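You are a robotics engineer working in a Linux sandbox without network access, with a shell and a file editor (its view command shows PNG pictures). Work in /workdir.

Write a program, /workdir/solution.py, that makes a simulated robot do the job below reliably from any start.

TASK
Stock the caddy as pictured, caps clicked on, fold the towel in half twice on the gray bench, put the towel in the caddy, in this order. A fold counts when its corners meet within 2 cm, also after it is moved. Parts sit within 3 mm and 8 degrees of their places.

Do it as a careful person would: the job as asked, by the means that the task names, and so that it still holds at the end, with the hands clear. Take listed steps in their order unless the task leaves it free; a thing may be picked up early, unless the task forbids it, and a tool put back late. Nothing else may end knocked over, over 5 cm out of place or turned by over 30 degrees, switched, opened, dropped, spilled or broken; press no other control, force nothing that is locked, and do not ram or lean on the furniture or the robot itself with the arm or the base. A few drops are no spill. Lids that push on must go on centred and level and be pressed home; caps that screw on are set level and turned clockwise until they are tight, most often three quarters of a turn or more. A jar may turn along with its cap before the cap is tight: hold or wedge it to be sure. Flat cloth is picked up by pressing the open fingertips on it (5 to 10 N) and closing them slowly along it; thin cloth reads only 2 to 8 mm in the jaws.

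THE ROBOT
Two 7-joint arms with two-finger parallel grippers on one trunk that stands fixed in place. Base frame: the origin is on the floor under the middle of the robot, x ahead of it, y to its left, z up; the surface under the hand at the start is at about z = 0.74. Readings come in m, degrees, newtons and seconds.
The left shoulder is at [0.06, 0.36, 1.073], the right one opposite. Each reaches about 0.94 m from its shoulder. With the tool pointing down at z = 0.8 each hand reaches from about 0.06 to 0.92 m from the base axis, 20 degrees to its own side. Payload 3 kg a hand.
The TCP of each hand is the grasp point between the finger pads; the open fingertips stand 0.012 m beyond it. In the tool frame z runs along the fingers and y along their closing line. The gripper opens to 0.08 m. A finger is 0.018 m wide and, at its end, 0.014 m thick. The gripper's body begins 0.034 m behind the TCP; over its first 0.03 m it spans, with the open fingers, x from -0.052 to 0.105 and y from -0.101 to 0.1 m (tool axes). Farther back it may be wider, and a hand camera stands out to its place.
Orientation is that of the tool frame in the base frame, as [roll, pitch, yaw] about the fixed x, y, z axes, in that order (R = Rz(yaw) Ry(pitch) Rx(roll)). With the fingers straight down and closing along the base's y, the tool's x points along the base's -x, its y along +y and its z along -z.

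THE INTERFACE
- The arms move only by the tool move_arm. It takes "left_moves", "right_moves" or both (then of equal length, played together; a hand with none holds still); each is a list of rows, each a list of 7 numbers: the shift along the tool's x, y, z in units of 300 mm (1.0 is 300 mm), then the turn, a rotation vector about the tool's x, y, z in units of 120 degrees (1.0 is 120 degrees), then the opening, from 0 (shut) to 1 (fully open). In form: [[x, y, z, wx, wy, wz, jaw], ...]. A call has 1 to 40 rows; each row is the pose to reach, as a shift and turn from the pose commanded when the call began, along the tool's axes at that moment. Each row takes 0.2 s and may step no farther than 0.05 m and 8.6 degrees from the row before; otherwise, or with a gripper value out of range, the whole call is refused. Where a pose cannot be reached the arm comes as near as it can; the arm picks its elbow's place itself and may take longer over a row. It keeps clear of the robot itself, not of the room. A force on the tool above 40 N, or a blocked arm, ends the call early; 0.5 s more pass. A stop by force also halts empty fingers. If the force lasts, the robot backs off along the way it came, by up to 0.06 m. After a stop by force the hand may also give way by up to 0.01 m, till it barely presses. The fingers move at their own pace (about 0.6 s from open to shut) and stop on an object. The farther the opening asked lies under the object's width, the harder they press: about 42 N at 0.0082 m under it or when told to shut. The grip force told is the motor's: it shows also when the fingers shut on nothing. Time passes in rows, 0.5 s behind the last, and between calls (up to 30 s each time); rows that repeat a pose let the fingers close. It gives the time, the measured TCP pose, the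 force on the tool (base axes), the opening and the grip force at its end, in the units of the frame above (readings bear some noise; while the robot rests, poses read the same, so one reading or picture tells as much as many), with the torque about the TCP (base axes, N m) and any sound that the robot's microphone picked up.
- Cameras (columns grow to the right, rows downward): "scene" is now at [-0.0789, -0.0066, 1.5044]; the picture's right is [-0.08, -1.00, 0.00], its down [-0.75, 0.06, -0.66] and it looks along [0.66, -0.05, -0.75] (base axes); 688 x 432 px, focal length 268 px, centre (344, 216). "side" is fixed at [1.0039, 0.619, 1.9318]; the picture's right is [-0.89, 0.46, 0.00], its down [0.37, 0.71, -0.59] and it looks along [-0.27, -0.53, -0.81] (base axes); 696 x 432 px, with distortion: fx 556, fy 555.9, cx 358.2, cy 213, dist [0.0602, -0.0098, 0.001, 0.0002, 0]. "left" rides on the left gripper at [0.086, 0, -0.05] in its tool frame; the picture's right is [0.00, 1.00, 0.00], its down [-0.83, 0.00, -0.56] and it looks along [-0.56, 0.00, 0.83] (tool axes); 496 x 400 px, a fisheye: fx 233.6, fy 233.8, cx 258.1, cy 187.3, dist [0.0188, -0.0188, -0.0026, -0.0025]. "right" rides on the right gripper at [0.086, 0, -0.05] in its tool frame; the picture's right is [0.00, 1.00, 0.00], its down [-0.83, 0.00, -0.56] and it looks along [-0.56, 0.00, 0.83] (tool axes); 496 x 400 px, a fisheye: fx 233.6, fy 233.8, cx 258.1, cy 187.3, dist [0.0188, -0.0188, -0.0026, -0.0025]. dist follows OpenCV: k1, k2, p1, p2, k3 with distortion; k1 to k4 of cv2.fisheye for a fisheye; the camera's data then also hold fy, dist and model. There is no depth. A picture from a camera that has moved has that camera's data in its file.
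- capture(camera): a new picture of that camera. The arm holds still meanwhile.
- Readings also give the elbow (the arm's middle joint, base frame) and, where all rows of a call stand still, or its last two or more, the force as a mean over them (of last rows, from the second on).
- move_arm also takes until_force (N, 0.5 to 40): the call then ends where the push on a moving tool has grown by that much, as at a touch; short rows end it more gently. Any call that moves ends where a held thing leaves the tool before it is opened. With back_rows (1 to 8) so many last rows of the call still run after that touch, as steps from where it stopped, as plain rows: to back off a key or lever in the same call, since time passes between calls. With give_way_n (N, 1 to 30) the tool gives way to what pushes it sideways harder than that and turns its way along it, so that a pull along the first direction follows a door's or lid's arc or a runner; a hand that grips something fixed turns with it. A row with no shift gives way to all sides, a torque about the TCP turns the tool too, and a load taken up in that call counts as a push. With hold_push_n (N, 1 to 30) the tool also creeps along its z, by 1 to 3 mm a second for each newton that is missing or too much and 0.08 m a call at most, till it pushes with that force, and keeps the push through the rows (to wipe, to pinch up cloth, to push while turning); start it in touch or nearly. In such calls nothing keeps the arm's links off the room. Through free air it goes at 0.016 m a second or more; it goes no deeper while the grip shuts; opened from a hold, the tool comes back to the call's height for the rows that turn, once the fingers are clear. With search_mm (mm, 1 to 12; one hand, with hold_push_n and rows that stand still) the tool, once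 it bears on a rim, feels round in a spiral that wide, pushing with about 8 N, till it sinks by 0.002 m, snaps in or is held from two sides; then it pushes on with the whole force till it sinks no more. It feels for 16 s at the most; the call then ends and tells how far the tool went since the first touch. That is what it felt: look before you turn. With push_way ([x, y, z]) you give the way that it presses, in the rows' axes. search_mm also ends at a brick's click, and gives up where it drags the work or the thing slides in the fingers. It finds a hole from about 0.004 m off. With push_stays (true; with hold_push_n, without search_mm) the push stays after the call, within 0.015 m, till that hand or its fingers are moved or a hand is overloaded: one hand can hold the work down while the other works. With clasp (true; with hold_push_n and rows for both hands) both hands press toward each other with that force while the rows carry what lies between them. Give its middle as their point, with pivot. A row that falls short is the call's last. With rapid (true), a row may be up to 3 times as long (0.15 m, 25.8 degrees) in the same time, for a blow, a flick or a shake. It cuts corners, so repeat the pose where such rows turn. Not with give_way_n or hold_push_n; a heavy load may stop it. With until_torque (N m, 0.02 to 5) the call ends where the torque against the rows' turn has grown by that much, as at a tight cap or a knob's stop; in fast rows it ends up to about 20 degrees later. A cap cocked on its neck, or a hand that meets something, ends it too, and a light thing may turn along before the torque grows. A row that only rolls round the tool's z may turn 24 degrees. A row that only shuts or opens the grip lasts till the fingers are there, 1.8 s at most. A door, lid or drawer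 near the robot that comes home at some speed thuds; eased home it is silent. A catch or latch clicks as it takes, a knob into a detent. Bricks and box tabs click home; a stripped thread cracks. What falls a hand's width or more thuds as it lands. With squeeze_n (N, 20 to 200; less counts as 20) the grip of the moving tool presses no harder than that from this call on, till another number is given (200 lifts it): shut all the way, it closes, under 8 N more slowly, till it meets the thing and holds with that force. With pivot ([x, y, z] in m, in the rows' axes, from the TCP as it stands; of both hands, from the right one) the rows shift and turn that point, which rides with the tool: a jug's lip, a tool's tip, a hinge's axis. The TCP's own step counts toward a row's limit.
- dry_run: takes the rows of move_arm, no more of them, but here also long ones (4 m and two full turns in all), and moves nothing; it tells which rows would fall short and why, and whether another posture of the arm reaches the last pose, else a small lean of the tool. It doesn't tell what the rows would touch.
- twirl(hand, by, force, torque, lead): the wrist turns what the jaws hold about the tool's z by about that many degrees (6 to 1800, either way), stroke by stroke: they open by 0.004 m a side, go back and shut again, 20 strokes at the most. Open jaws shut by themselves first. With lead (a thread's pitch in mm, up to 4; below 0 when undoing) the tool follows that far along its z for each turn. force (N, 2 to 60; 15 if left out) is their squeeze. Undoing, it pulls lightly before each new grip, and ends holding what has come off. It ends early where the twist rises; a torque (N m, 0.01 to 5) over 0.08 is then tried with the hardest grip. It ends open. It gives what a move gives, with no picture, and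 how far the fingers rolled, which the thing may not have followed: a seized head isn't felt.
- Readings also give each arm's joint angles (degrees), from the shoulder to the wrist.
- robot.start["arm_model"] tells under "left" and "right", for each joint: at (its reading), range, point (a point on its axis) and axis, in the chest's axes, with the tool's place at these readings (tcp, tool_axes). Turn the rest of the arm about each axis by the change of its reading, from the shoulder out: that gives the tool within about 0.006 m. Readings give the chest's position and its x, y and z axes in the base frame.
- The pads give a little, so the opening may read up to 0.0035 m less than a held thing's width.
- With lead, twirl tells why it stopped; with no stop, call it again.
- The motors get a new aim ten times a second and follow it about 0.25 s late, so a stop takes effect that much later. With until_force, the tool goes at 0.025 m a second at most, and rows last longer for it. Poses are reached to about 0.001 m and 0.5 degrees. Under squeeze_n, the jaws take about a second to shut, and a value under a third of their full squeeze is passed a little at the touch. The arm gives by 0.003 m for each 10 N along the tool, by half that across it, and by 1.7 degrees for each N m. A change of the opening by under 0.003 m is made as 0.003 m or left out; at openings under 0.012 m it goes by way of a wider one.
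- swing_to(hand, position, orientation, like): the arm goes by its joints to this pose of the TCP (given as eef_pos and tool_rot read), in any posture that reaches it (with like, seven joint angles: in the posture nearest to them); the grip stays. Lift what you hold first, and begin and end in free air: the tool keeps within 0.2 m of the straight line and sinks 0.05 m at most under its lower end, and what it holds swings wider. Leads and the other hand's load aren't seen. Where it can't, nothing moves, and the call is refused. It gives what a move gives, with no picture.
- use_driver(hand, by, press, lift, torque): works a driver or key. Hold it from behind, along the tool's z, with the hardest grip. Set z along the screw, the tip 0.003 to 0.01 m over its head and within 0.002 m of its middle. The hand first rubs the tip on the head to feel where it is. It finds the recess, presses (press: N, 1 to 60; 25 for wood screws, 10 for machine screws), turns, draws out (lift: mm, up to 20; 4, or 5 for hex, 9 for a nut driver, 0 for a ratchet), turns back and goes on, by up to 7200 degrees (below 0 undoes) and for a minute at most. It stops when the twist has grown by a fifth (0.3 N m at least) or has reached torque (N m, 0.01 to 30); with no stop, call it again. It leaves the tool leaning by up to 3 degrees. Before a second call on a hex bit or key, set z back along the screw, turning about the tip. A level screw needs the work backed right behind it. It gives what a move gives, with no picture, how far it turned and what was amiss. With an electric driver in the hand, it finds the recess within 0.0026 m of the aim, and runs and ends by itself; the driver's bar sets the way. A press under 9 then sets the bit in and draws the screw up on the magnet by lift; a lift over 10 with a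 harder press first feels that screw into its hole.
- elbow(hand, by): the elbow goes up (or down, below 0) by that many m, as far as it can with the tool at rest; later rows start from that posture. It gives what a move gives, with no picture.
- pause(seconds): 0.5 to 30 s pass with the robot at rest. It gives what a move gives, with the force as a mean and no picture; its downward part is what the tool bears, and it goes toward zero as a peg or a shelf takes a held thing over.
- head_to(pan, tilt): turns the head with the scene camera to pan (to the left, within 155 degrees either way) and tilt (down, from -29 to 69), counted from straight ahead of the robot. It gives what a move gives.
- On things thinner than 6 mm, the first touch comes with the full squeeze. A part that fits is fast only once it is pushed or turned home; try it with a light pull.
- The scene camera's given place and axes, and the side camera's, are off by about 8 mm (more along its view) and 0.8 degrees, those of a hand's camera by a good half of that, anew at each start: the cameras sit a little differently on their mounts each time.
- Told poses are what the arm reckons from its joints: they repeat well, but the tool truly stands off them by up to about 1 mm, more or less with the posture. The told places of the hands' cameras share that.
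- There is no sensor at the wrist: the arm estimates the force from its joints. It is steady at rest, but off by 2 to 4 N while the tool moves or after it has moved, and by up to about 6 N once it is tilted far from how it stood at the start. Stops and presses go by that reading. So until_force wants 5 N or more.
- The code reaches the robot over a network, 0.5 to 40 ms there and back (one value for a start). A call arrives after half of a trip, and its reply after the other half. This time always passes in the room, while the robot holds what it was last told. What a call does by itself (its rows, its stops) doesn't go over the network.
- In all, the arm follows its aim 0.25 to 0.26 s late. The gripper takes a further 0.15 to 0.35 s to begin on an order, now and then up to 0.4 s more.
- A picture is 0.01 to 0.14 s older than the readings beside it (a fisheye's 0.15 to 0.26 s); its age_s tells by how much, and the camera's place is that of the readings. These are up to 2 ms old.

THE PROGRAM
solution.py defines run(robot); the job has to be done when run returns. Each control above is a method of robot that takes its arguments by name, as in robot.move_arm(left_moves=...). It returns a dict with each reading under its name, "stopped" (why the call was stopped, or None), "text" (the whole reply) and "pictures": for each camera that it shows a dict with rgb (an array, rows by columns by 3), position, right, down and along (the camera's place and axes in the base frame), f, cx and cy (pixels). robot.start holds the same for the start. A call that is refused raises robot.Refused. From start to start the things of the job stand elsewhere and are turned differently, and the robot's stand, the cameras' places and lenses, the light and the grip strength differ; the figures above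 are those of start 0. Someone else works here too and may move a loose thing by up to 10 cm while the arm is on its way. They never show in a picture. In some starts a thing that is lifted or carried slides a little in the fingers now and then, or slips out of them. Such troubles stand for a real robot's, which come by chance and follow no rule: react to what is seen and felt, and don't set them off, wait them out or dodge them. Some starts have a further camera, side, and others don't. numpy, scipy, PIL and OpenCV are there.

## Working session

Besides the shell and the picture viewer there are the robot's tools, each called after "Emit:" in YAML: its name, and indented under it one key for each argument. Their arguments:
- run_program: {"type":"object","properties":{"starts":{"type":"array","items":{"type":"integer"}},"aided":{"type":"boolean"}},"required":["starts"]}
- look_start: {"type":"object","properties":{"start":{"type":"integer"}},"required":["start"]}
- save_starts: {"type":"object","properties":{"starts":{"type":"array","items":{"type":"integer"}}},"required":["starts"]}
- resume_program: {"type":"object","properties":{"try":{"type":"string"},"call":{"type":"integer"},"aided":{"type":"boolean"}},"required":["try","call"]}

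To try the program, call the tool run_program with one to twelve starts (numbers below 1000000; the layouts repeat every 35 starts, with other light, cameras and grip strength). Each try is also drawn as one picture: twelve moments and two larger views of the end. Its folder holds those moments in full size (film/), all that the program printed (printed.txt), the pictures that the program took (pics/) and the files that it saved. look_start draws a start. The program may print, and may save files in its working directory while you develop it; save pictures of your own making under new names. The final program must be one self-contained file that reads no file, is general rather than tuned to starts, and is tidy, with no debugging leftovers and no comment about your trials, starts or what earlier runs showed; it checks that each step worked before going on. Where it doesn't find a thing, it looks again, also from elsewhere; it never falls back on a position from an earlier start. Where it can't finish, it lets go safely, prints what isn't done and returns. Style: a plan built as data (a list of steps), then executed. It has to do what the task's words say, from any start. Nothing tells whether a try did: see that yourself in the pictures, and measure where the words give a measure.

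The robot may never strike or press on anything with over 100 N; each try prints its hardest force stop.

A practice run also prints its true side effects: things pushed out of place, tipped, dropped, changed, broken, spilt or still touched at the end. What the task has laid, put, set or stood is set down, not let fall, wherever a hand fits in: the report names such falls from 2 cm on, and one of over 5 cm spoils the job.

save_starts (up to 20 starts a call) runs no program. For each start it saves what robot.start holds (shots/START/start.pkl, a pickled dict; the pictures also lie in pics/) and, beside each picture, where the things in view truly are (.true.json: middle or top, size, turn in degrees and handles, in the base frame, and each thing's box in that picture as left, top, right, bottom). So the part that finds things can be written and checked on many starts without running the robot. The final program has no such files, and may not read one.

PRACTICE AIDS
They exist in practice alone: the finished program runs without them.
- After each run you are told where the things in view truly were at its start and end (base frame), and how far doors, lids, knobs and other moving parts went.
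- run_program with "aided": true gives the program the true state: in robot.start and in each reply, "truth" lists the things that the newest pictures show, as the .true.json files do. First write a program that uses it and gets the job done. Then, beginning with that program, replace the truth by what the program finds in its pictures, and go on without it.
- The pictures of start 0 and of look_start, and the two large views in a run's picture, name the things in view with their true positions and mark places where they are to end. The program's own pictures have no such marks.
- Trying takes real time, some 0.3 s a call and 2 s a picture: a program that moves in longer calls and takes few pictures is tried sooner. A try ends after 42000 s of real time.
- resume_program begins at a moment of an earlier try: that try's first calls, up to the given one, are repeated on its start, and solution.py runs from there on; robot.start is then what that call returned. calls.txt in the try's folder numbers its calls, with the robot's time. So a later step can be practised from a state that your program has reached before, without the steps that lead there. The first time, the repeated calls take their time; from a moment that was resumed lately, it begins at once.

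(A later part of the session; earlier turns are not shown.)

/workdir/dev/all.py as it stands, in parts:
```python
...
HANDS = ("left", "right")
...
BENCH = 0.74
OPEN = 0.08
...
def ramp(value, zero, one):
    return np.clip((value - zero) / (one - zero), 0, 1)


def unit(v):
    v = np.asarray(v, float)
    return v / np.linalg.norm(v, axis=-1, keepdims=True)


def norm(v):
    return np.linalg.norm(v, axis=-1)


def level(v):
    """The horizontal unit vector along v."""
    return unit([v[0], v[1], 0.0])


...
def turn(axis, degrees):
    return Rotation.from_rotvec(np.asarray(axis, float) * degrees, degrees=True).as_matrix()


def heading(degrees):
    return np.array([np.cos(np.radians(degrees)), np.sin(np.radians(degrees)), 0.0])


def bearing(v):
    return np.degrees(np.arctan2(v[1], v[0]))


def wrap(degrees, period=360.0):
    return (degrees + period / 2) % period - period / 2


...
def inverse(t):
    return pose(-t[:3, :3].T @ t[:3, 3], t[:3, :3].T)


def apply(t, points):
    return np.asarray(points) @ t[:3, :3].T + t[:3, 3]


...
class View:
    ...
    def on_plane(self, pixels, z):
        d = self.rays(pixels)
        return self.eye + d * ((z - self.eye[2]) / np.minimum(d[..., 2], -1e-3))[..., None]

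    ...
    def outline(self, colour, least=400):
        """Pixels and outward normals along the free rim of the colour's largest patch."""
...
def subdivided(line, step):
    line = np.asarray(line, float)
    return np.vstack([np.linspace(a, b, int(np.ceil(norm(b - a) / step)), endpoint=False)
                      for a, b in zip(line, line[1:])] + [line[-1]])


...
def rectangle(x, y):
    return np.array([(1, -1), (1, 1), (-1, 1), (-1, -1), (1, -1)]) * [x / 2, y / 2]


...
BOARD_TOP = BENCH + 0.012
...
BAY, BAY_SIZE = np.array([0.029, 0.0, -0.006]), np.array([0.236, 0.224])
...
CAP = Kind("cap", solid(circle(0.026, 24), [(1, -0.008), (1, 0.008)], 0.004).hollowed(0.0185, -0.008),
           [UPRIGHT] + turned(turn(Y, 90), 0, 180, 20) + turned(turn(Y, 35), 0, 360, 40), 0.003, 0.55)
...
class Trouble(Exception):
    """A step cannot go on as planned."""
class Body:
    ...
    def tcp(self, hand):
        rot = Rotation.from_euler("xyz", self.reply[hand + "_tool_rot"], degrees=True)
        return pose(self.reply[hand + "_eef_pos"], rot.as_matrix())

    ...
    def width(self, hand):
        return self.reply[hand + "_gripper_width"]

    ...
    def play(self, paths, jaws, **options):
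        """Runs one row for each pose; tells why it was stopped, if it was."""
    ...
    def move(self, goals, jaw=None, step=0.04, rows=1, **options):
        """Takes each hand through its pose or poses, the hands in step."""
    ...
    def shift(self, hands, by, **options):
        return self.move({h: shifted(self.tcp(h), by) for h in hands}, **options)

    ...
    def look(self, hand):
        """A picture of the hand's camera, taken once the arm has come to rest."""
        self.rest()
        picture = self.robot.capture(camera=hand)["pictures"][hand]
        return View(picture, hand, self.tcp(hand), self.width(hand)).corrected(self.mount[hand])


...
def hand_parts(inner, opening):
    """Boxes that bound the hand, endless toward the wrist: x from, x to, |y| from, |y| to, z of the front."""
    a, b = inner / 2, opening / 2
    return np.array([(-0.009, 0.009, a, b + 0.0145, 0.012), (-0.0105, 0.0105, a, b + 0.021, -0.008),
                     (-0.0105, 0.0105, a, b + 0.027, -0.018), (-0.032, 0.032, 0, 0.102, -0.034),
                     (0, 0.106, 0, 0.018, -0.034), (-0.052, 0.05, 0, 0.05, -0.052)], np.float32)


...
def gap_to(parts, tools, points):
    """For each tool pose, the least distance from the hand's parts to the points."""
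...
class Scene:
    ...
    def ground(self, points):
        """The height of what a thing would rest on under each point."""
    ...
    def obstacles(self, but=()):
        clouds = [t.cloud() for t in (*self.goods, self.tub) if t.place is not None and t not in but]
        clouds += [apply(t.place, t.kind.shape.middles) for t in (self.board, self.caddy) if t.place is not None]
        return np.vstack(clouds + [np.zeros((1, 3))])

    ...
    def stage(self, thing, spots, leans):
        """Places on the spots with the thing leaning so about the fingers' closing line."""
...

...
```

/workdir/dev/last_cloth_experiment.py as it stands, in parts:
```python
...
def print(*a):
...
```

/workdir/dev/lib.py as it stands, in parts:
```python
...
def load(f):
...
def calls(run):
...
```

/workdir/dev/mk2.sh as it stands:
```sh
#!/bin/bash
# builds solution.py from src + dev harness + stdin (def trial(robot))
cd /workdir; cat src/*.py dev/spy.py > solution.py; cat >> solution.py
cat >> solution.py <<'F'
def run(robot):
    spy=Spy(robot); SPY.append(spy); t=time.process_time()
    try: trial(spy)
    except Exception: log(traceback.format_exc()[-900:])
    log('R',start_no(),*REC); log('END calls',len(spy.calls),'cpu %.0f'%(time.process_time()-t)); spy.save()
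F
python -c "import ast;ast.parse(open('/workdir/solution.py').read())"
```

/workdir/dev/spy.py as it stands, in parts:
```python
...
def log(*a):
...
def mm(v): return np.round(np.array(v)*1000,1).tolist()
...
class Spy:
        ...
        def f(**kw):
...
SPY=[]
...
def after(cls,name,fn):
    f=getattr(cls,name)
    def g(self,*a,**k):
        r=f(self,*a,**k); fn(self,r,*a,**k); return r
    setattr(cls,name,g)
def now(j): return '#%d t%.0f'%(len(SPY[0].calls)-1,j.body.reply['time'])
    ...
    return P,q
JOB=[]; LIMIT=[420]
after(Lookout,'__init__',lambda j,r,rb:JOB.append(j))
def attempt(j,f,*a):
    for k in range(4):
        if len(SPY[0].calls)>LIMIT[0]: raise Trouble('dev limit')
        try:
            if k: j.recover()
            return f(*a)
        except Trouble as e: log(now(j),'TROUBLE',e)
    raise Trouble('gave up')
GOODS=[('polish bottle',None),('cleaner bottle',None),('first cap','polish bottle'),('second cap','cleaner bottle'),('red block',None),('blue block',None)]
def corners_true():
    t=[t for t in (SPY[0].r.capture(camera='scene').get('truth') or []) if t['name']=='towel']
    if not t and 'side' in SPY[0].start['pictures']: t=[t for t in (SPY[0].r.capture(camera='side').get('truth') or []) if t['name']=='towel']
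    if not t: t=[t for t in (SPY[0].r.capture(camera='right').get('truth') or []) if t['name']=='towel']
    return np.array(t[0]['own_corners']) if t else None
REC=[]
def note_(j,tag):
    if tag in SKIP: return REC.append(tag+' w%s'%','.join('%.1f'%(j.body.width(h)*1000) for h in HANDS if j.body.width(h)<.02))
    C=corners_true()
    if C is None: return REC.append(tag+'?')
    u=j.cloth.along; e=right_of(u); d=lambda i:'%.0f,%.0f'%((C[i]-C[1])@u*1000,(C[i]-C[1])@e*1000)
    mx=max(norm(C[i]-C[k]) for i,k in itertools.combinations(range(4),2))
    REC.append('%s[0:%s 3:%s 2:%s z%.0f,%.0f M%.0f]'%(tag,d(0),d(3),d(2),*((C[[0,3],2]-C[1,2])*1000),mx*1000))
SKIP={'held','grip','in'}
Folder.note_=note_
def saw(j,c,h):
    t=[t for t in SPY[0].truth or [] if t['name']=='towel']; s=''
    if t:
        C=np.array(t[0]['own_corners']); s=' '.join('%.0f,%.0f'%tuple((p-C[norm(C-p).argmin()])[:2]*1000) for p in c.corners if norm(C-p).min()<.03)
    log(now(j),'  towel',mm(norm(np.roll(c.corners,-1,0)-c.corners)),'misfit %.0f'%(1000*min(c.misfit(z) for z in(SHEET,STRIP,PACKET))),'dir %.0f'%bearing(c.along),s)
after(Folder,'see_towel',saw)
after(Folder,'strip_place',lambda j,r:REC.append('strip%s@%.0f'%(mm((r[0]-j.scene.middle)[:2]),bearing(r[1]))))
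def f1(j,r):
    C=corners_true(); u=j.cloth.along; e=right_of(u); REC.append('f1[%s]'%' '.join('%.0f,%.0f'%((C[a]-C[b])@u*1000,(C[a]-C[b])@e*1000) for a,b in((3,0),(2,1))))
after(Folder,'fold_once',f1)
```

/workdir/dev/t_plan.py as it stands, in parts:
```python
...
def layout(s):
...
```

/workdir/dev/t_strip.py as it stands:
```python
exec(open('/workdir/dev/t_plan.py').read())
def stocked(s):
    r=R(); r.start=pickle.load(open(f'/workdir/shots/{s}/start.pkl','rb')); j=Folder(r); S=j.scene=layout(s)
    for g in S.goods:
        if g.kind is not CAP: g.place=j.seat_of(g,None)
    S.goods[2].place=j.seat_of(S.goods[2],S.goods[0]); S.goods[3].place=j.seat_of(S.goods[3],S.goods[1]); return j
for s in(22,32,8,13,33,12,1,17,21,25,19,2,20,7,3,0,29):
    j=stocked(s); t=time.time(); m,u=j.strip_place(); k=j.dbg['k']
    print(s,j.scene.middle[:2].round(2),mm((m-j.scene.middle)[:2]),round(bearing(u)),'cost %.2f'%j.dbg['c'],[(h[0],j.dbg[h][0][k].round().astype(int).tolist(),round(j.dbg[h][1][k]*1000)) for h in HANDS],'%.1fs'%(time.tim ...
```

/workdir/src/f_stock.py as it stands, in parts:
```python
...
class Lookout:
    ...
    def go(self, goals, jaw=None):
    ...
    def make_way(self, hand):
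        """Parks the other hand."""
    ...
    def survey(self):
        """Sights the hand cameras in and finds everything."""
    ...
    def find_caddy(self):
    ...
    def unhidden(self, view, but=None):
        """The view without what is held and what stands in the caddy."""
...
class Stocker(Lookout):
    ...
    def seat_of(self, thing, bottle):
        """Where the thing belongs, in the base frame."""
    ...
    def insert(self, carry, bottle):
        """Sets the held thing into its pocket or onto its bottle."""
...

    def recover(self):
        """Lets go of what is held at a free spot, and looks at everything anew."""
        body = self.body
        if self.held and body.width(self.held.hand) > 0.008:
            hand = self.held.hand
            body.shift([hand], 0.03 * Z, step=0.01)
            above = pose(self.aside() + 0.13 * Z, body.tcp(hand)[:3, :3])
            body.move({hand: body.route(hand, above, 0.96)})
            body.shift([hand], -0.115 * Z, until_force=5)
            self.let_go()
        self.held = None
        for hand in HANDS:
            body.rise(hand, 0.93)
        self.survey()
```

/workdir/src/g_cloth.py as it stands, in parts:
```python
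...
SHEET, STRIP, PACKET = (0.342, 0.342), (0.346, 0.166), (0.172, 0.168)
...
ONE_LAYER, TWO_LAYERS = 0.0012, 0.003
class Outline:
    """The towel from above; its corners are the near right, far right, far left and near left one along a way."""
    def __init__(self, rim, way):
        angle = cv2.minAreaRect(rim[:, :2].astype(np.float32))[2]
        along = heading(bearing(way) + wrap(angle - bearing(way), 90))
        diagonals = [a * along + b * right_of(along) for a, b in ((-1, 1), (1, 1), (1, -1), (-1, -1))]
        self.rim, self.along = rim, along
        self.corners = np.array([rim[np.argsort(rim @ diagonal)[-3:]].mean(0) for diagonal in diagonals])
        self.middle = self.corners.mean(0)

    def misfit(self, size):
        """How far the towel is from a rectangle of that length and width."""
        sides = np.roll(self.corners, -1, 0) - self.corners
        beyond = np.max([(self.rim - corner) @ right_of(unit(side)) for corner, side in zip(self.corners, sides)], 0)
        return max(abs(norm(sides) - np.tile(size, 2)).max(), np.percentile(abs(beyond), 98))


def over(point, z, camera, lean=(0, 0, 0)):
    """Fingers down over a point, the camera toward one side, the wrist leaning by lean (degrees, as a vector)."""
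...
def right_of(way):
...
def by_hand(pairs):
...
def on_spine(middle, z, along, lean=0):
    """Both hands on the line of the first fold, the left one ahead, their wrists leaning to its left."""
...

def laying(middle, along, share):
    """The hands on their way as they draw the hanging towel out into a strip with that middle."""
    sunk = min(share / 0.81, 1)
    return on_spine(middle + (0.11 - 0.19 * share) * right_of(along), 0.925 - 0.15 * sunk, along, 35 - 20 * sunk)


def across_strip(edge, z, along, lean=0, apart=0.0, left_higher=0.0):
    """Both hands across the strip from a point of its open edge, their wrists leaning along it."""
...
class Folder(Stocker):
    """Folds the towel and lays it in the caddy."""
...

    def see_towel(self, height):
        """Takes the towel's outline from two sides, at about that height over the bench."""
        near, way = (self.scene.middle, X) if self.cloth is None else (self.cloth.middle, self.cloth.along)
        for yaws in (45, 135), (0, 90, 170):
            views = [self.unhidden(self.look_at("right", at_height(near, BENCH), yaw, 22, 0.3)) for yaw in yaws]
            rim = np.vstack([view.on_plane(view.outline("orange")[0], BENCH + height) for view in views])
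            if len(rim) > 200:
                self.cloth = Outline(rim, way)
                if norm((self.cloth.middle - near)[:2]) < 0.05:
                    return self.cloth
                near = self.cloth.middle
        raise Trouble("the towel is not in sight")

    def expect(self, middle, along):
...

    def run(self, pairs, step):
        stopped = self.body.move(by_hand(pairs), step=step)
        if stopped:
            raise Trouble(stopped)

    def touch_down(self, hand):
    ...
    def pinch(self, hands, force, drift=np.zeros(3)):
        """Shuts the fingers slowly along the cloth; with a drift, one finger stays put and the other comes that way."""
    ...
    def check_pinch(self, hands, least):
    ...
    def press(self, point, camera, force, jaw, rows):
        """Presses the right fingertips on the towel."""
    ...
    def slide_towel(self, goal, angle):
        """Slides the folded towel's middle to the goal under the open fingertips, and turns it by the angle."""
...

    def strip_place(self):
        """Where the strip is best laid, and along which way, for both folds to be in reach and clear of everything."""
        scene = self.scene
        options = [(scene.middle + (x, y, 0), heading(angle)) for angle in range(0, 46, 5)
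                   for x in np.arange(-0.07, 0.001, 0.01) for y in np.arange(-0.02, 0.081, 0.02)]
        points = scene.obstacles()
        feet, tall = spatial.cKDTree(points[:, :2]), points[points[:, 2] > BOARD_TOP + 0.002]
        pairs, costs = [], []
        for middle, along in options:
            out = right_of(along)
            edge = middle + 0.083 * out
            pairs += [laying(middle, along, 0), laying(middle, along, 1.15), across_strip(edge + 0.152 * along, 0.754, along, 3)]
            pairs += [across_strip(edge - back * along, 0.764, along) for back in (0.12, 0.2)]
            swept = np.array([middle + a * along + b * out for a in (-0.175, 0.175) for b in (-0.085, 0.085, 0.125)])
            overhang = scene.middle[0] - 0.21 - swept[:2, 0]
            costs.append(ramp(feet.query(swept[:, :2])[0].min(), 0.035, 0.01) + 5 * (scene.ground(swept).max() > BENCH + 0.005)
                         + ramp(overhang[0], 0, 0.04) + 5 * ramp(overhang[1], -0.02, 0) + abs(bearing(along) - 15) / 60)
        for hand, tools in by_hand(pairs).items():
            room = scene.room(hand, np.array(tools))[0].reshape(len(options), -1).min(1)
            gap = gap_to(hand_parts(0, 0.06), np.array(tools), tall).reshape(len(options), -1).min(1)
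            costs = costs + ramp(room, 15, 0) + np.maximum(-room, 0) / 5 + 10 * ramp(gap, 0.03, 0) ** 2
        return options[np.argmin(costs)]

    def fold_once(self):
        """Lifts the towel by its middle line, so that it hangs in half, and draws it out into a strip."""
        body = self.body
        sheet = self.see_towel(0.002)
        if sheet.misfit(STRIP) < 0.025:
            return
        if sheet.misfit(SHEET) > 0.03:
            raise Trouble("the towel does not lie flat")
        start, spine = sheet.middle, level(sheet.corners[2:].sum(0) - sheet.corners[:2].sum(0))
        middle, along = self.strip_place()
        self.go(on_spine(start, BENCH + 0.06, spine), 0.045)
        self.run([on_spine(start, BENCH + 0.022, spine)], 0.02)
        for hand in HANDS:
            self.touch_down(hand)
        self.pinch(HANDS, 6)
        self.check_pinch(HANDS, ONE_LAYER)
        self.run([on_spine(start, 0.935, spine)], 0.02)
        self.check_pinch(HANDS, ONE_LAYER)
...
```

View /workdir/dev/a.png

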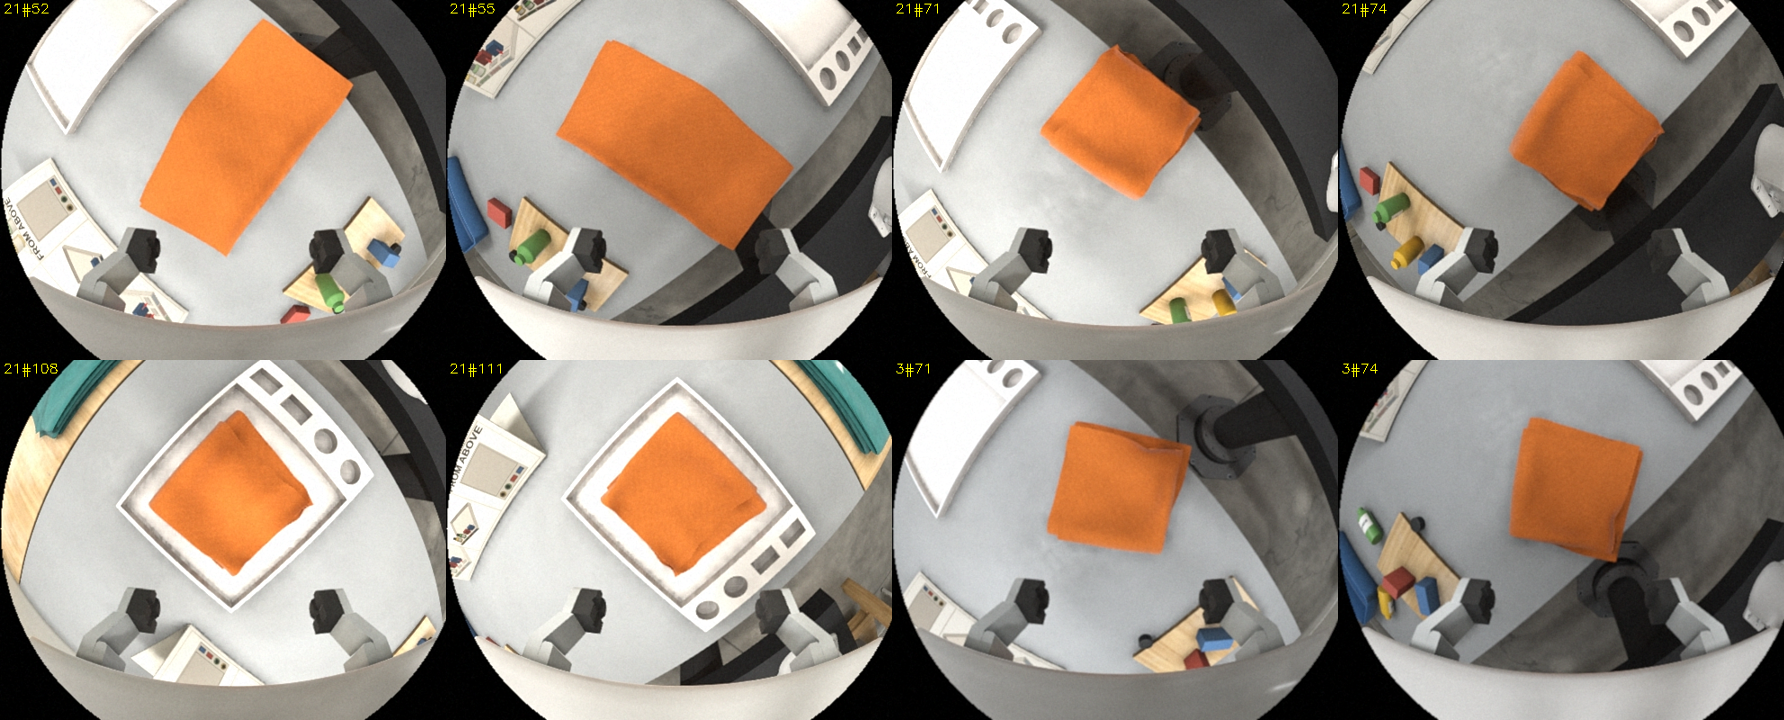

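```bash
cd /workdir; python - <<'E'
import pickle,numpy as np
np.set_printoptions(precision=1,suppress=True,linewidth=200)
for s in (21,3):
    C=pickle.load(open('runs/049_start%d/calls.pkl'%s,'rb'))
    ref=None
    for i,(n,kw,r) in enumerate(C):
        if n=='capture' and 50<i<76:
            t=[t for t in r['truth'] if t['name']=='towel'][0]; c=np.array(t['own_corners'])
            if ref is None:
                print({k:v for k,v in t.items()}); ref=c[1].copy(); u=c[0]-c[1]; u[2]=0; u/=np.linalg.norm(u); e=np.cross(u,[0,0,1]); A=np.array([u,e,[0,0,1]]); ref[2]=.74
            print(s,i,' | '.join(str((p-ref)@A.T*1000) for p in c))
        if n=='move_arm' and 56<i<64: print('   ',i,[((np.array(r[h+'_eef_pos'])-ref)@A.T*1000,r[h+'_gripper_width']) for h in('right','left')])
E
```

```text
{'name': 'towel', 'centre': [0.465, -0.059, 0.742], 'corners': [[0.279, -0.006, 0.751], [0.31, -0.172, 0.742], [0.656, -0.103, 0.741], [0.612, 0.056, 0.752]], 'top_z': 0.757, 'own_corners': [[0.656, -0.103, 0.741], [0.32, -0.166, 0.741], [0.31, -0.172, 0.742], [0.648, -0.108, 0.743]], 'lies_open': 0.54}
21 52 [341.9   0.    1. ] | [0. 0. 1.] | [-10.9   4.1   2. ] | [333.1   3.4   3. ]
21 55 [341.9   0.    1. ] | [0. 0. 1.] | [-10.9   4.1   2. ] | [333.1   3.4   3. ]
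    57 [(array([320.3, -26.5,  30.2]), 0.0578), (array([ 311.7, -124.9,   30.4]), 0.0576)]
    58 [(array([320.6, -27. ,  30. ]), 0.0578), (array([ 311.8, -125.1,   16.5]), 0.0574)]
    59 [(array([321.5, -26.9,  14.7]), 0.058), (array([ 312. , -124.9,   16.6]), 0.0576)]
    60 [(array([294.2, -28.7,  14.6]), 0.0076), (array([ 286.6, -121.9,   15.9]), 0.0077)]
    61 [(array([ 37.5, -19.9,  28.2]), 0.0038), (array([  27.8, -115. ,   29.6]), 0.0049)]
    62 [(array([-33.4, -16.6, 118.8]), 0.0497), (array([ -43.3, -116.1,  117.4]), 0.0506)]
    63 [(array([-10.2,  31.9, 179.7]), 0.0497), (array([ -20.2, -165.1,  180.7]), 0.0506)]
21 71 [-22.4  -0.1  22. ] | [-8.8  3.4  1. ] | [-14.4  11.5   3. ] | [-31.    2.3  12. ]
21 74 [-22.4  -0.1  22. ] | [-8.8  3.4  1. ] | [-14.4  11.5   3. ] | [-31.    2.3  12. ]
{'name': 'towel', 'centre': [0.619, -0.11, 0.742], 'corners': [[0.428, -0.138, 0.753], [0.524, -0.276, 0.742], [0.811, -0.073, 0.741], [0.709, 0.048, 0.76]], 'top_z': 0.76, 'own_corners': [[0.811, -0.073, 0.741], [0.53, -0.268, 0.741], [0.524, -0.276, 0.742], [0.805, -0.077, 0.743]], 'lies_open': 0.54}
3 52 [342.  -0.   1.] | [0. 0. 1.] | [-9.5  3.2  2. ] | [334.8  -0.1   3. ]
3 55 [342.  -0.   1.] | [0. 0. 1.] | [-9.5  3.2  2. ] | [334.8  -0.1   3. ]
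    57 [(array([322. , -26.9,  30.8]), 0.0581), (array([ 313.7, -122.8,   30.6]), 0.0581)]
    58 [(array([321.9, -26.8,  30.6]), 0.0581), (array([ 313.6, -122.8,   15.9]), 0.0581)]
    59 [(array([322.3, -26.7,  14.9]), 0.0581), (array([ 313.7, -122.8,   15.9]), 0.0581)]
    60 [(array([296.1, -26.6,  14.4]), 0.0038), (array([ 287.8, -118.8,   15.3]), 0.008)]
    61 [(array([ 40.8, -21. ,  26.7]), 0.0035), (array([  32.7, -115.7,   27.3]), 0.0038)]
    62 [(array([-31.6, -17.4, 118.7]), 0.0497), (array([ -39.6, -116.4,  117.4]), 0.05)]
    63 [(array([ -6.2,  30.7, 180.7]), 0.0497), (array([ -15.9, -166.2,  180.3]), 0.05)]
3 71 [-9.6  6.8 11. ] | [-9.1 -2.7  1. ] | [-18.6   0.5   3. ] | [-16.4   0.8   6. ]
3 74 [-9.6  6.8 11. ] | [-9.1 -2.7  1. ] | [-18.6   0.5   3. ] | [-16.4   0.8   6. ]
```

```bash
cd /workdir; python - <<'E'
import re
p='src/g_cloth.py'; s=open(p).read()
s=s.replace('''    def misfit(self, size):
        """How far the towel is from a rectangle of that length and width."""
        sides = np.roll(self.corners, -1, 0) - self.corners
        beyond = np.max([(self.rim - corner) @ right_of(unit(side)) for corner, side in zip(self.corners, sides)], 0)
        return max(abs(norm(sides) - np.tile(size, 2)).max(), np.percentile(abs(beyond), 98))
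''','''        self.sides = np.roll(self.corners, -1, 0) - self.corners

    def off(self, points):
        """How far each point lies from the outline's straight sides."""
        return abs(np.max([(points - corner) @ right_of(unit(side)) for corner, side in zip(self.corners, self.sides)], 0))

    def misfit(self, size):
        """How far the towel is from a rectangle of that length and width."""
        return max(abs(norm(self.sides) - np.tile(size, 2)).max(), np.percentile(self.off(self.rim), 98))

    def fits(self, size):
        return self.misfit(size) < 0.028
''').replace('''self.corners.mean(0)

        self.sides''','''self.corners.mean(0)
        self.sides''')
s=s.replace('''    def see_towel(self, height):''','''    def see_towel(self, height=0.002):''')
s=s.replace('''    def run(self, pairs, step):''','''    def approach(self, goals, jaw):
        """Brings the hands over the towel and makes sure that it still lies where it was seen."""
        self.go(goals, jaw)
        view = self.unhidden(self.body.look("right"))
        rim = view.on_plane(view.outline("orange")[0], self.cloth.middle[2])
        if len(rim) < 20 or np.percentile(self.cloth.off(rim[norm(rim - view.eye) < 0.3]), 80) > 0.016:
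            raise Trouble("the towel is not where it was")

    def run(self, pairs, step):''')
i=s.index('    def strip_place(self):')
s=s[:i]+'''    def strip_place(self):
        """Where the strip is best laid, and along which way, for both folds to be in reach and clear of everything."""
        scene = self.scene
        options = [(scene.middle + (x, y, 0), heading(angle)) for angle in range(0, 46, 5)
                   for x in np.arange(-0.07, 0.001, 0.01) for y in np.arange(-0.02, 0.081, 0.02)]
        points = scene.obstacles()
        feet, tall = spatial.cKDTree(points[:, :2]), points[points[:, 2] > BOARD_TOP + 0.002]
        pairs, costs = [], []
        for middle, along in options:
            out = right_of(along)
            edge = middle + 0.083 * out
            pairs += [swinging(self.cloth, middle, along, share) for share in (0.75, 1)] + [laying(middle, along, 1.15)]
            pairs += [across_strip(edge + ahead * along, 0.76, along) for ahead in (0.152, -0.12, -0.2)]
            swept = np.array([middle + a * along + b * out for a in (-0.175, 0.175) for b in (-0.085, 0.085, 0.125)])
            overhang = scene.middle[0] - 0.2 - swept[:2, 0]
            costs.append(ramp(feet.query(swept[:, :2])[0].min(), 0.035, 0.01) + 5 * (scene.ground(swept).max() > BENCH + 0.005)
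                         + ramp(overhang[0], 0, 0.04) + 5 * ramp(overhang[1], -0.02, 0) + abs(bearing(along) - 15) / 60)
        for hand, tools in by_hand(pairs).items():
            room = scene.room(hand, np.array(tools))[0].reshape(len(options), -1).min(1)
            gap = gap_to(hand_parts(0, 0.06), np.array(tools), tall).reshape(len(options), -1).min(1)
            costs = costs + 2 * ramp(room, 20, 0) ** 2 + np.maximum(-room, 0) / 5 + 10 * ramp(gap, 0.03, 0) ** 2
        return options[np.argmin(costs)]

    def fold_once(self):
        """Lifts the towel by its middle line, so that it hangs in half, and draws it out into a strip."""
        sheet = self.cloth
        if sheet.fits(STRIP):
            return
        if not sheet.fits(SHEET):
            raise Trouble("the towel does not lie flat")
        middle, along = self.strip_place()
        self.approach(on_spine(sheet.middle, BENCH + 0.1, sheet.spine), 0.045)
        self.run([on_spine(sheet.middle, BENCH + 0.022, sheet.spine)], 0.02)
        for hand in HANDS:
            self.touch_down(hand)
        self.pinch(HANDS, 6)
        self.check_pinch(HANDS, ONE_LAYER)
        self.run([swinging(sheet, middle, along, 0)], 0.02)
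        self.check_pinch(HANDS, ONE_LAYER)
        self.run([swinging(sheet, middle, along, s) for s in np.linspace(0, 1, 9)[1:]], 0.02)
        self.expect(middle, along)
        self.run([laying(middle, along, s) for s in np.linspace(0, 1, 13)[1:]], 0.025)
        self.body.play(by_hand([laying(middle, along, s) for s in np.linspace(1, 1.16, 7)[1:]]), np.linspace(0, OPEN, 7)[1:])
        self.run([on_spine(middle - 0.12 * right_of(along), 0.855, along)], 0.02)
        if not self.see_towel(0.004).fits(STRIP):
            raise Trouble("the towel is not folded in half")

    def fold_again(self):
        """Pinches up the strip's far end with both hands and lays it on the near end."""
        body, strip = self.body, self.cloth
        if strip.fits(PACKET):
            return
        if not strip.fits(STRIP):
            raise Trouble("the towel does not lie folded in half")
        near, far = strip.corners[:2]
        along = level(far - near)
        out = right_of(along)
        self.approach(across_strip(far - 0.05 * along, 0.9, along, 3, apart=0.05), 0.058)
        self.run([across_strip(far - 0.0195 * along, z, along, 3, apart) for z, apart in ((0.84, 0.015), (0.77, 0))], 0.03)
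        self.note_('=before')
        for hand in HANDS:
            self.touch_down(hand)
        self.pinch(HANDS, 10, -along)
        self.note_('pinch')
        self.check_pinch(HANDS, TWO_LAYERS)
        start, low = far - 0.047 * along, body.tcp("right")[2, 3]
        end = near + TUNE["short"] * along + TUNE["lat"] * out
        rise = 0.35 * norm(end - start)
        self.run([across_strip(start + (end - start) * (1 - np.cos(np.pi * s)) / 2,
                               low + (0.772 - low) * s + rise * np.sin(np.pi * s), along, -10 * s)
                  for s in np.linspace(0, 1, 17)[1:]], 0.02)
        self.note_('held')
        opening = [across_strip(end - 0.025 * s * along, 0.772, along, 10 * s - 10) for s in np.linspace(0, 1, 7)]
        sweep = [across_strip(end - (0.025 + 0.05 * s) * along, 0.772 - 0.008 * min(2 * s, 1), along, left_higher=0.01 * min(2 * s, 1))
                 for s in np.linspace(0, 1, 8)[1:]]
        sweep += [across_strip(end - 0.075 * along, z, along) for z in (0.79, 0.82, 0.86)]
        body.play(by_hand(opening), [*np.linspace(0, 0.05, 7)[1:], 0.05])
        self.note_('open')
        body.play(by_hand(sweep), [0.05] * len(sweep))
        self.run([across_strip(end - 0.05 * along, 0.92, along, apart=0.05)], 0.04)
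        self.expect(near + 0.085 * (along - out), along)
        self.note_('swept')
        self.smooth(near, along)
        if not self.see_towel(0.007).fits(PACKET):
            raise Trouble("the towel is not folded in four")

    def smooth(self, corner, along):
        """Strokes the top layer out toward the open corner, and presses that flat."""
        out = right_of(along)
        self.make_way("right")
        self.go({"right": over(corner + 0.11 * along - 0.025 * out, BENCH + 0.045, out)}, 0)
        for z in 0.762, 0.7595:
            self.run([{"right": over(corner + ahead * along - 0.025 * out, height, out)}
                      for ahead, height in ((0.11, 0.785), (0.1, z), (0.0, z), (0.0, 0.785))], 0.012)
            self.note_('iron')
        self.press(corner + 0.01 * along - 0.016 * out, out, 10, 0, 5)
        self.body.shift(["right"], 0.06 * Z, step=0.02)
        self.note_('flap')

    def bay(self):
        """The middle of the caddy's bay, and the caddy's way ahead and to the right."""
        ahead = level(self.scene.caddy.place[:3, 0])
        return apply(self.scene.caddy.place, BAY), ahead, right_of(ahead)

    def in_bay(self):
        return np.all(abs(apply(inverse(self.scene.caddy.place), self.cloth.corners) - BAY)[:, :2] < BAY_SIZE / 2)

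    def line_up(self):
        """Slides the folded towel next to the caddy, with its closed corner ahead."""
        self.find_caddy()
        bay, _, inward = self.bay()
        for attempt in range(3):
            goal = bay - 0.26 * inward
            angle = 60 - (bearing(self.cloth.corners[2] - self.cloth.middle) - bearing(inward) + 60) % 360
            if norm((self.cloth.middle - goal)[:2]) < 0.02 and abs(angle) < 12:
                return
            self.slide_towel(goal, angle)
            self.see_towel(0.006)
            self.note_('slid')
        raise Trouble("the towel does not slide to the caddy")

    def draw_in(self):
        """Draws the folded towel by its closed corner over the caddy's rim."""
        body, rim = self.body, self.cloth.rim
        bay, ahead, inward = self.bay()
        if norm((self.cloth.middle - bay)[:2]) < 0.05:
            return
        depth = (rim - bay) @ inward
        chord = (rim[abs(depth - depth.max() + 0.02) < 0.004] - bay) @ ahead
        line = bay + ahead * (chord.min() + chord.max()) / 2
        grip = line + (np.sort(depth)[-3] - 0.008) * inward
        self.approach({"right": over(grip, BENCH + 0.08, inward)}, OPEN)
        self.run([{"right": over(grip, BENCH + 0.035, inward)}], 0.02)
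        self.touch_down("right")
        self.pinch(["right"], 5)
        self.check_pinch(["right"], ONE_LAYER)
        self.note_('grip')
        last = bay + 0.08 * inward + 0.04 * ahead
        path = [(grip + 0.015 * inward, 0.795, 0), (line - 0.03 * inward, 0.795, 10),
                (0.4 * (line - 0.03 * inward) + 0.6 * last, 0.795, 20)]
        path = [stage for stage in path if (stage[0] - grip) @ inward > 0] + [(last, 0.772, 20)]
        self.run([{"right": over(point, z, turn(Z, yaw) @ inward, 15 * turn(Z, yaw) @ inward)} for point, z, yaw in path], 0.012)
        self.note_('in')
        body.move({"right": body.tcp("right")}, jaw=0.06, rows=4)
        body.move({"right": over(last, 0.86, turn(Z, 20) @ inward)}, step=0.015)
        self.expect(bay, turn(Z, 20) @ self.cloth.along)
        self.see_towel(0.014)
        self.note_('rel')
        if norm((self.cloth.middle - bay)[:2]) > 0.05:
            raise Trouble("the towel has not come along")

    def square_up(self):
        """Turns and slides the towel till it lies flat within the bay."""
        bay, ahead, _ = self.bay()
        self.slide_towel(bay, wrap(bearing(ahead) - bearing(self.cloth.along) - 15, 90) + 15)
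        self.see_towel(0.012)
        self.note_('END')
        if not (self.cloth.fits(PACKET) and self.in_bay()):
            raise Trouble("the towel does not lie folded in the bay")

    def free_hands(self):
        """Lays down any cloth in the fingers, too."""
        body = self.body
        hands = [hand for hand in HANDS if self.cloth is not None and body.jaw[hand] < 0.01]
        if hands:
            body.shift(hands, Z * min(BENCH + 0.04 - min(body.tcp(hand)[2, 3] for hand in hands), 0), step=0.01)
            body.shift(hands, np.zeros(3), jaw=0.058, rows=4)
        super().free_hands()

    def look_again(self):
        if self.cloth is None:
            super().look_again()
        else:
            self.see_towel(0.005)

    def note_(self, tag):
        pass


TUNE = {"short": 0.0505, "lat": 0.002}
'''
s=s.replace('''def laying(middle, along, share):''','''def swinging(sheet, middle, along, share):
    """The hands on their way with the hanging towel, from over where it lay to where laying begins."""
    way = heading(bearing(sheet.spine) + share * (bearing(along) - bearing(sheet.spine)))
    point = sheet.middle + share * (middle + 0.11 * right_of(along) - sheet.middle)
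    return on_spine(point, 0.935 - 0.01 * share, way, 35 * share ** 2)


def laying(middle, along, share):''')
s=s.replace('''        self.sides = np.roll(self.corners, -1, 0) - self.corners

''','''        self.sides = np.roll(self.corners, -1, 0) - self.corners
        self.spine = level(self.sides[1] - self.sides[3])

''',1)
open(p,'w').write(s)
p='src/f_stock.py'; s=open(p).read()
s=s.replace('''    def recover(self):
        """Lets go of what is held at a free spot, and looks at everything anew."""''','''    def free_hands(self):
        """Lets go of what is held at a free spot, and raises the hands."""''')
s=s.replace('''            body.rise(hand, 0.93)
        self.survey()
''','''            body.rise(hand, 0.93)

    def look_again(self):
        if self.scene.middle is not None:
            self.survey()
''')
open(p,'w').write(s)
open('src/h_plan.py','w').write('''

# ---------------------------------------------------------------- the job

PLAN = [
    ("find the work", Folder.find_towel),
    ("look the bench over", Folder.survey),
    ("stock the polish bottle", Folder.stock, "polish bottle"),
    ("stock the cleaner bottle", Folder.stock, "cleaner bottle"),
    ("cap the polish bottle", Folder.stock, "first cap", "polish bottle"),
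    ("cap the cleaner bottle", Folder.stock, "second cap", "cleaner bottle"),
    ("stock the red block", Folder.stock, "red block"),
    ("stock the blue block", Folder.stock, "blue block"),
    ("look at the towel", Folder.see_towel),
    ("fold the towel in half", Folder.fold_once),
    ("fold it in half again", Folder.fold_again),
    ("slide it next to the caddy", Folder.line_up),
    ("draw it into the caddy", Folder.draw_in),
    ("lay it flat in the bay", Folder.square_up),
]
TRIES = 4


def carry_out(worker, what, step, *arguments):
    """Tries a step, each time after the first with free hands and a new look; tells whether it is done."""
    for attempt in range(TRIES):
        try:
            if attempt:
                worker.free_hands()
                worker.look_again()
            step(worker, *arguments)
            return True
        except (Trouble, worker.body.robot.Refused) as trouble:
            print(f"{what}: {trouble}")
    return False


def run(robot):
    worker = Folder(robot)
    undone = list(itertools.dropwhile(lambda step: carry_out(worker, *step), PLAN))
    worker.free_hands()
    print("Not done: " + ", ".join(step[0] for step in undone) if undone else "Done.")
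''')
p='dev/spy.py'; s=open(p).read()
a=s.index('def attempt(j,f,*a):'); b=s.index('def corners_true')
s=s[:a]+'''_run=run
_print=print
def print(*a): _print(*a); log(now(JOB[0]),'TROUBLE' if a[0]!='Done.' else '',*a)
def _lim(j,r):
    if len(SPY[0].calls)>LIMIT[0]: raise RuntimeError('dev limit')
after(Stocker,'look_again',_lim)
'''+s[b:]
s=s.replace('LIMIT=[420]','LIMIT=[600]')
a=s.index('def note_(j,tag):'); b=s.index('SKIP=')
s=s[:a]+'''REF=[]
def note_(j,tag):
    if not SPY[0].truth: return
    w=','.join('%.1f'%(j.body.width(h)*1000) for h in HANDS if j.body.width(h)<.02)
    if tag in SKIP: return REC.append(tag+' w'+w)
    C=corners_true()
    if C is None: return REC.append(tag+'?')
    u=j.cloth.along; e=right_of(u); d=lambda i:'%.0f,%.0f'%((C[i]-C[1])@u*1000,(C[i]-C[1])@e*1000)
    if tag[0]=='=': REF[:]=[C[1]]; return
    b='b%.0f,%.0f '%((C[1]-REF[0])@u*1000,(C[1]-REF[0])@e*1000) if tag in('pinch','held','open','swept') else ''
    if tag in('pinch','held'): return REC.append('%s[%sw%s]'%(tag,b,w))
    mx=max(norm(C[i]-C[k]) for i,k in itertools.combinations(range(4),2))
    REC.append('%s[%s%s %s %s z%.0f,%.0f M%.0f]'%(tag,b,d(0),d(3),d(2),*((C[[0,3],2]-C[1,2])*1000),mx*1000))
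'''+s[b:]
s=s.replace("SKIP={'held','grip','in'}","SKIP={'grip','in'}")
s=s.replace('''def f1(j,r):
''','''def f1(j,r):
    if not SPY[0].truth: return
''')
s=s.replace("after(Folder,'fold_once',f1)","after(Folder,'fold_once',f1)\nPLAN=[(w,getattr(Folder,f.__name__ if f.__name__!='g' else f.real),*a) for w,f,*a in PLAN]")
s=s.replace("    setattr(cls,name,g)","    g.real=name; setattr(cls,name,g)")
open(p,'w').write(s)
open('dev/full.sh','w').write('''/workdir/dev/mk2.sh <<'F'
def trial(r): _run(r)
F
''')
open('dev/t_strip.py','w').write('''exec(open('/workdir/dev/t_plan.py').read())
class R: pass
def stocked(s):
    r=R(); r.start=pickle.load(open(f'/workdir/shots/{s}/start.pkl','rb')); j=Folder(r); S=j.scene=layout(s)
    for g in S.goods:
        if g.kind is not CAP: g.place=j.seat_of(g,None)
    S.goods[2].place=j.seat_of(S.goods[2],S.goods[0]); S.goods[3].place=j.seat_of(S.goods[3],S.goods[1])
    j.cloth=Outline(np.insert(subdivided(rectangle(.342,.342),.002),2,0,1)+S.middle,X); return j
for s in(22,32,8,13,33,12,1,17,21,25,19,2,20,7,3,0,29):
    j=stocked(s); t=time.time(); m,u=j.strip_place(); edge=m+.083*right_of(u)
    P=by_hand([swinging(j.cloth,m,u,x) for x in(0,.25,.5,.75,1)]+[laying(m,u,x) for x in(.5,1.15)]+[across_strip(edge+a*u,.76,u) for a in(.152,-.12,-.2)])
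    print(s,j.scene.middle[:2].round(2),mm((m-j.scene.middle)[:2]),round(bearing(u)),[(h[0],j.scene.room(h,np.array(P[h]))[0].round().astype(int).tolist()) for h in HANDS],'%.1fs'%(time.time()-t))
''')
E
chmod +x dev/full.sh; python dev/t_strip.py | tr -d ' '
```

```text
22[0.47-0.27][-10.0,60.0]40[('l',[75,68,63,61,46,45,37,40,44,49]),('r',[41,33,21,20,13,9,12,59,31,8])]2.5s
32[0.47-0.22][-20.0,60.0]35[('l',[80,75,71,60,44,43,36,38,35,39]),('r',[40,30,23,16,13,14,26,60,30,19])]2.5s
8[0.47-0.17][-10.0,60.0]40[('l',[77,77,70,57,40,39,31,33,32,37]),('r',[42,33,22,24,21,26,26,57,30,11])]2.5s
13[0.47-0.12][-30.0,80.0]20[('l',[75,74,67,55,41,44,35,43,19,17]),('r',[45,29,24,15,33,41,56,58,29,12])]2.7s
33[0.47-0.07][-30.0,60.0]25[('l',[73,72,65,53,39,41,32,39,16,16]),('r',[51,36,23,22,39,47,59,55,36,30])]2.2s
12[0.52-0.27][-30.0,40.0]25[('l',[67,56,48,41,32,48,50,46,42,42]),('r',[60,44,26,22,17,17,30,60,31,16])]2.4s
1[0.52-0.22][-30.0,80.0]15[('l',[75,68,61,57,48,54,52,50,31,28]),('r',[59,39,20,20,23,31,51,58,26,16])]2.3s
17[0.52-0.12][-30.0,40.0]15[('l',[77,78,72,62,48,50,44,52,26,22]),('r',[63,44,26,23,38,46,58,55,34,29])]2.2s
21[0.52-0.07][-30.0,20.0]15[('l',[75,76,70,61,43,45,39,52,24,19]),('r',[68,48,31,28,45,53,58,54,39,28])]2.3s
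25[0.57-0.27][-30.0,80.0]20[('l',[57,46,37,31,20,44,53,42,40,38]),('r',[73,60,40,28,33,35,46,53,38,27])]2.4s
19[0.57-0.22][-30.0,60.0]15[('l',[67,56,47,39,26,46,53,43,37,33]),('r',[73,58,37,28,37,42,58,53,38,27])]2.2s
2[0.57-0.17][-30.0,20.0]15[('l',[74,63,53,44,30,47,53,44,36,32]),('r',[73,58,38,30,39,44,59,52,39,28])]2.3s
20[0.57-0.07][-30.0,20.0]15[('l',[78,76,69,63,47,48,42,51,28,23]),('r',[75,66,48,44,59,65,63,47,43,28])]2.3s
7[0.62-0.12][-30.0,20.0]15[('l',[72,60,49,40,23,44,51,41,38,31]),('r',[77,71,60,52,63,68,65,42,45,35])]1.9s
3[0.67-0.17][-70.0,40.0]30[('l',[51,40,33,30,25,46,54,44,40,39]),('r',[79,74,64,60,62,60,56,39,47,39])]2.7s
0[0.67-0.12][-40.0,60.0]20[('l',[60,48,39,32,20,42,50,40,38,32]),('r',[78,74,66,68,80,73,67,17,51,43])]2.4s
29[0.67-0.07][-40.0,20.0]20[('l',[67,55,45,37,23,44,51,41,38,31]),('r',[77,75,67,69,80,74,67,14,52,43])]1.9s
```

```bash
cd /workdir; dev/full.sh; tail -12 solution.py; ls runs | tail -3
```

```text
after(Folder,'strip_place',lambda j,r:REC.append('strip%s@%.0f'%(mm((r[0]-j.scene.middle)[:2]),bearing(r[1]))))
def f1(j,r):
    if not SPY[0].truth: return
    C=corners_true(); u=j.cloth.along; e=right_of(u); REC.append('f1[%s]'%' '.join('%.0f,%.0f'%((C[a]-C[b])@u*1000,(C[a]-C[b])@e*1000) for a,b in((3,0),(2,1))))
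after(Folder,'fold_once',f1)
PLAN=[(w,getattr(Folder,f.__name__ if f.__name__!='g' else f.real),*a) for w,f,*a in PLAN]
def trial(r): _run(r)
def run(robot):
    spy=Spy(robot); SPY.append(spy); t=time.process_time()
    try: trial(spy)
    except Exception: log(traceback.format_exc()[-900:])
    log('R',start_no(),*REC); log('END calls',len(spy.calls),'cpu %.0f'%(time.process_time()-t)); spy.save()
049_start21
049_start22
049_start3
```

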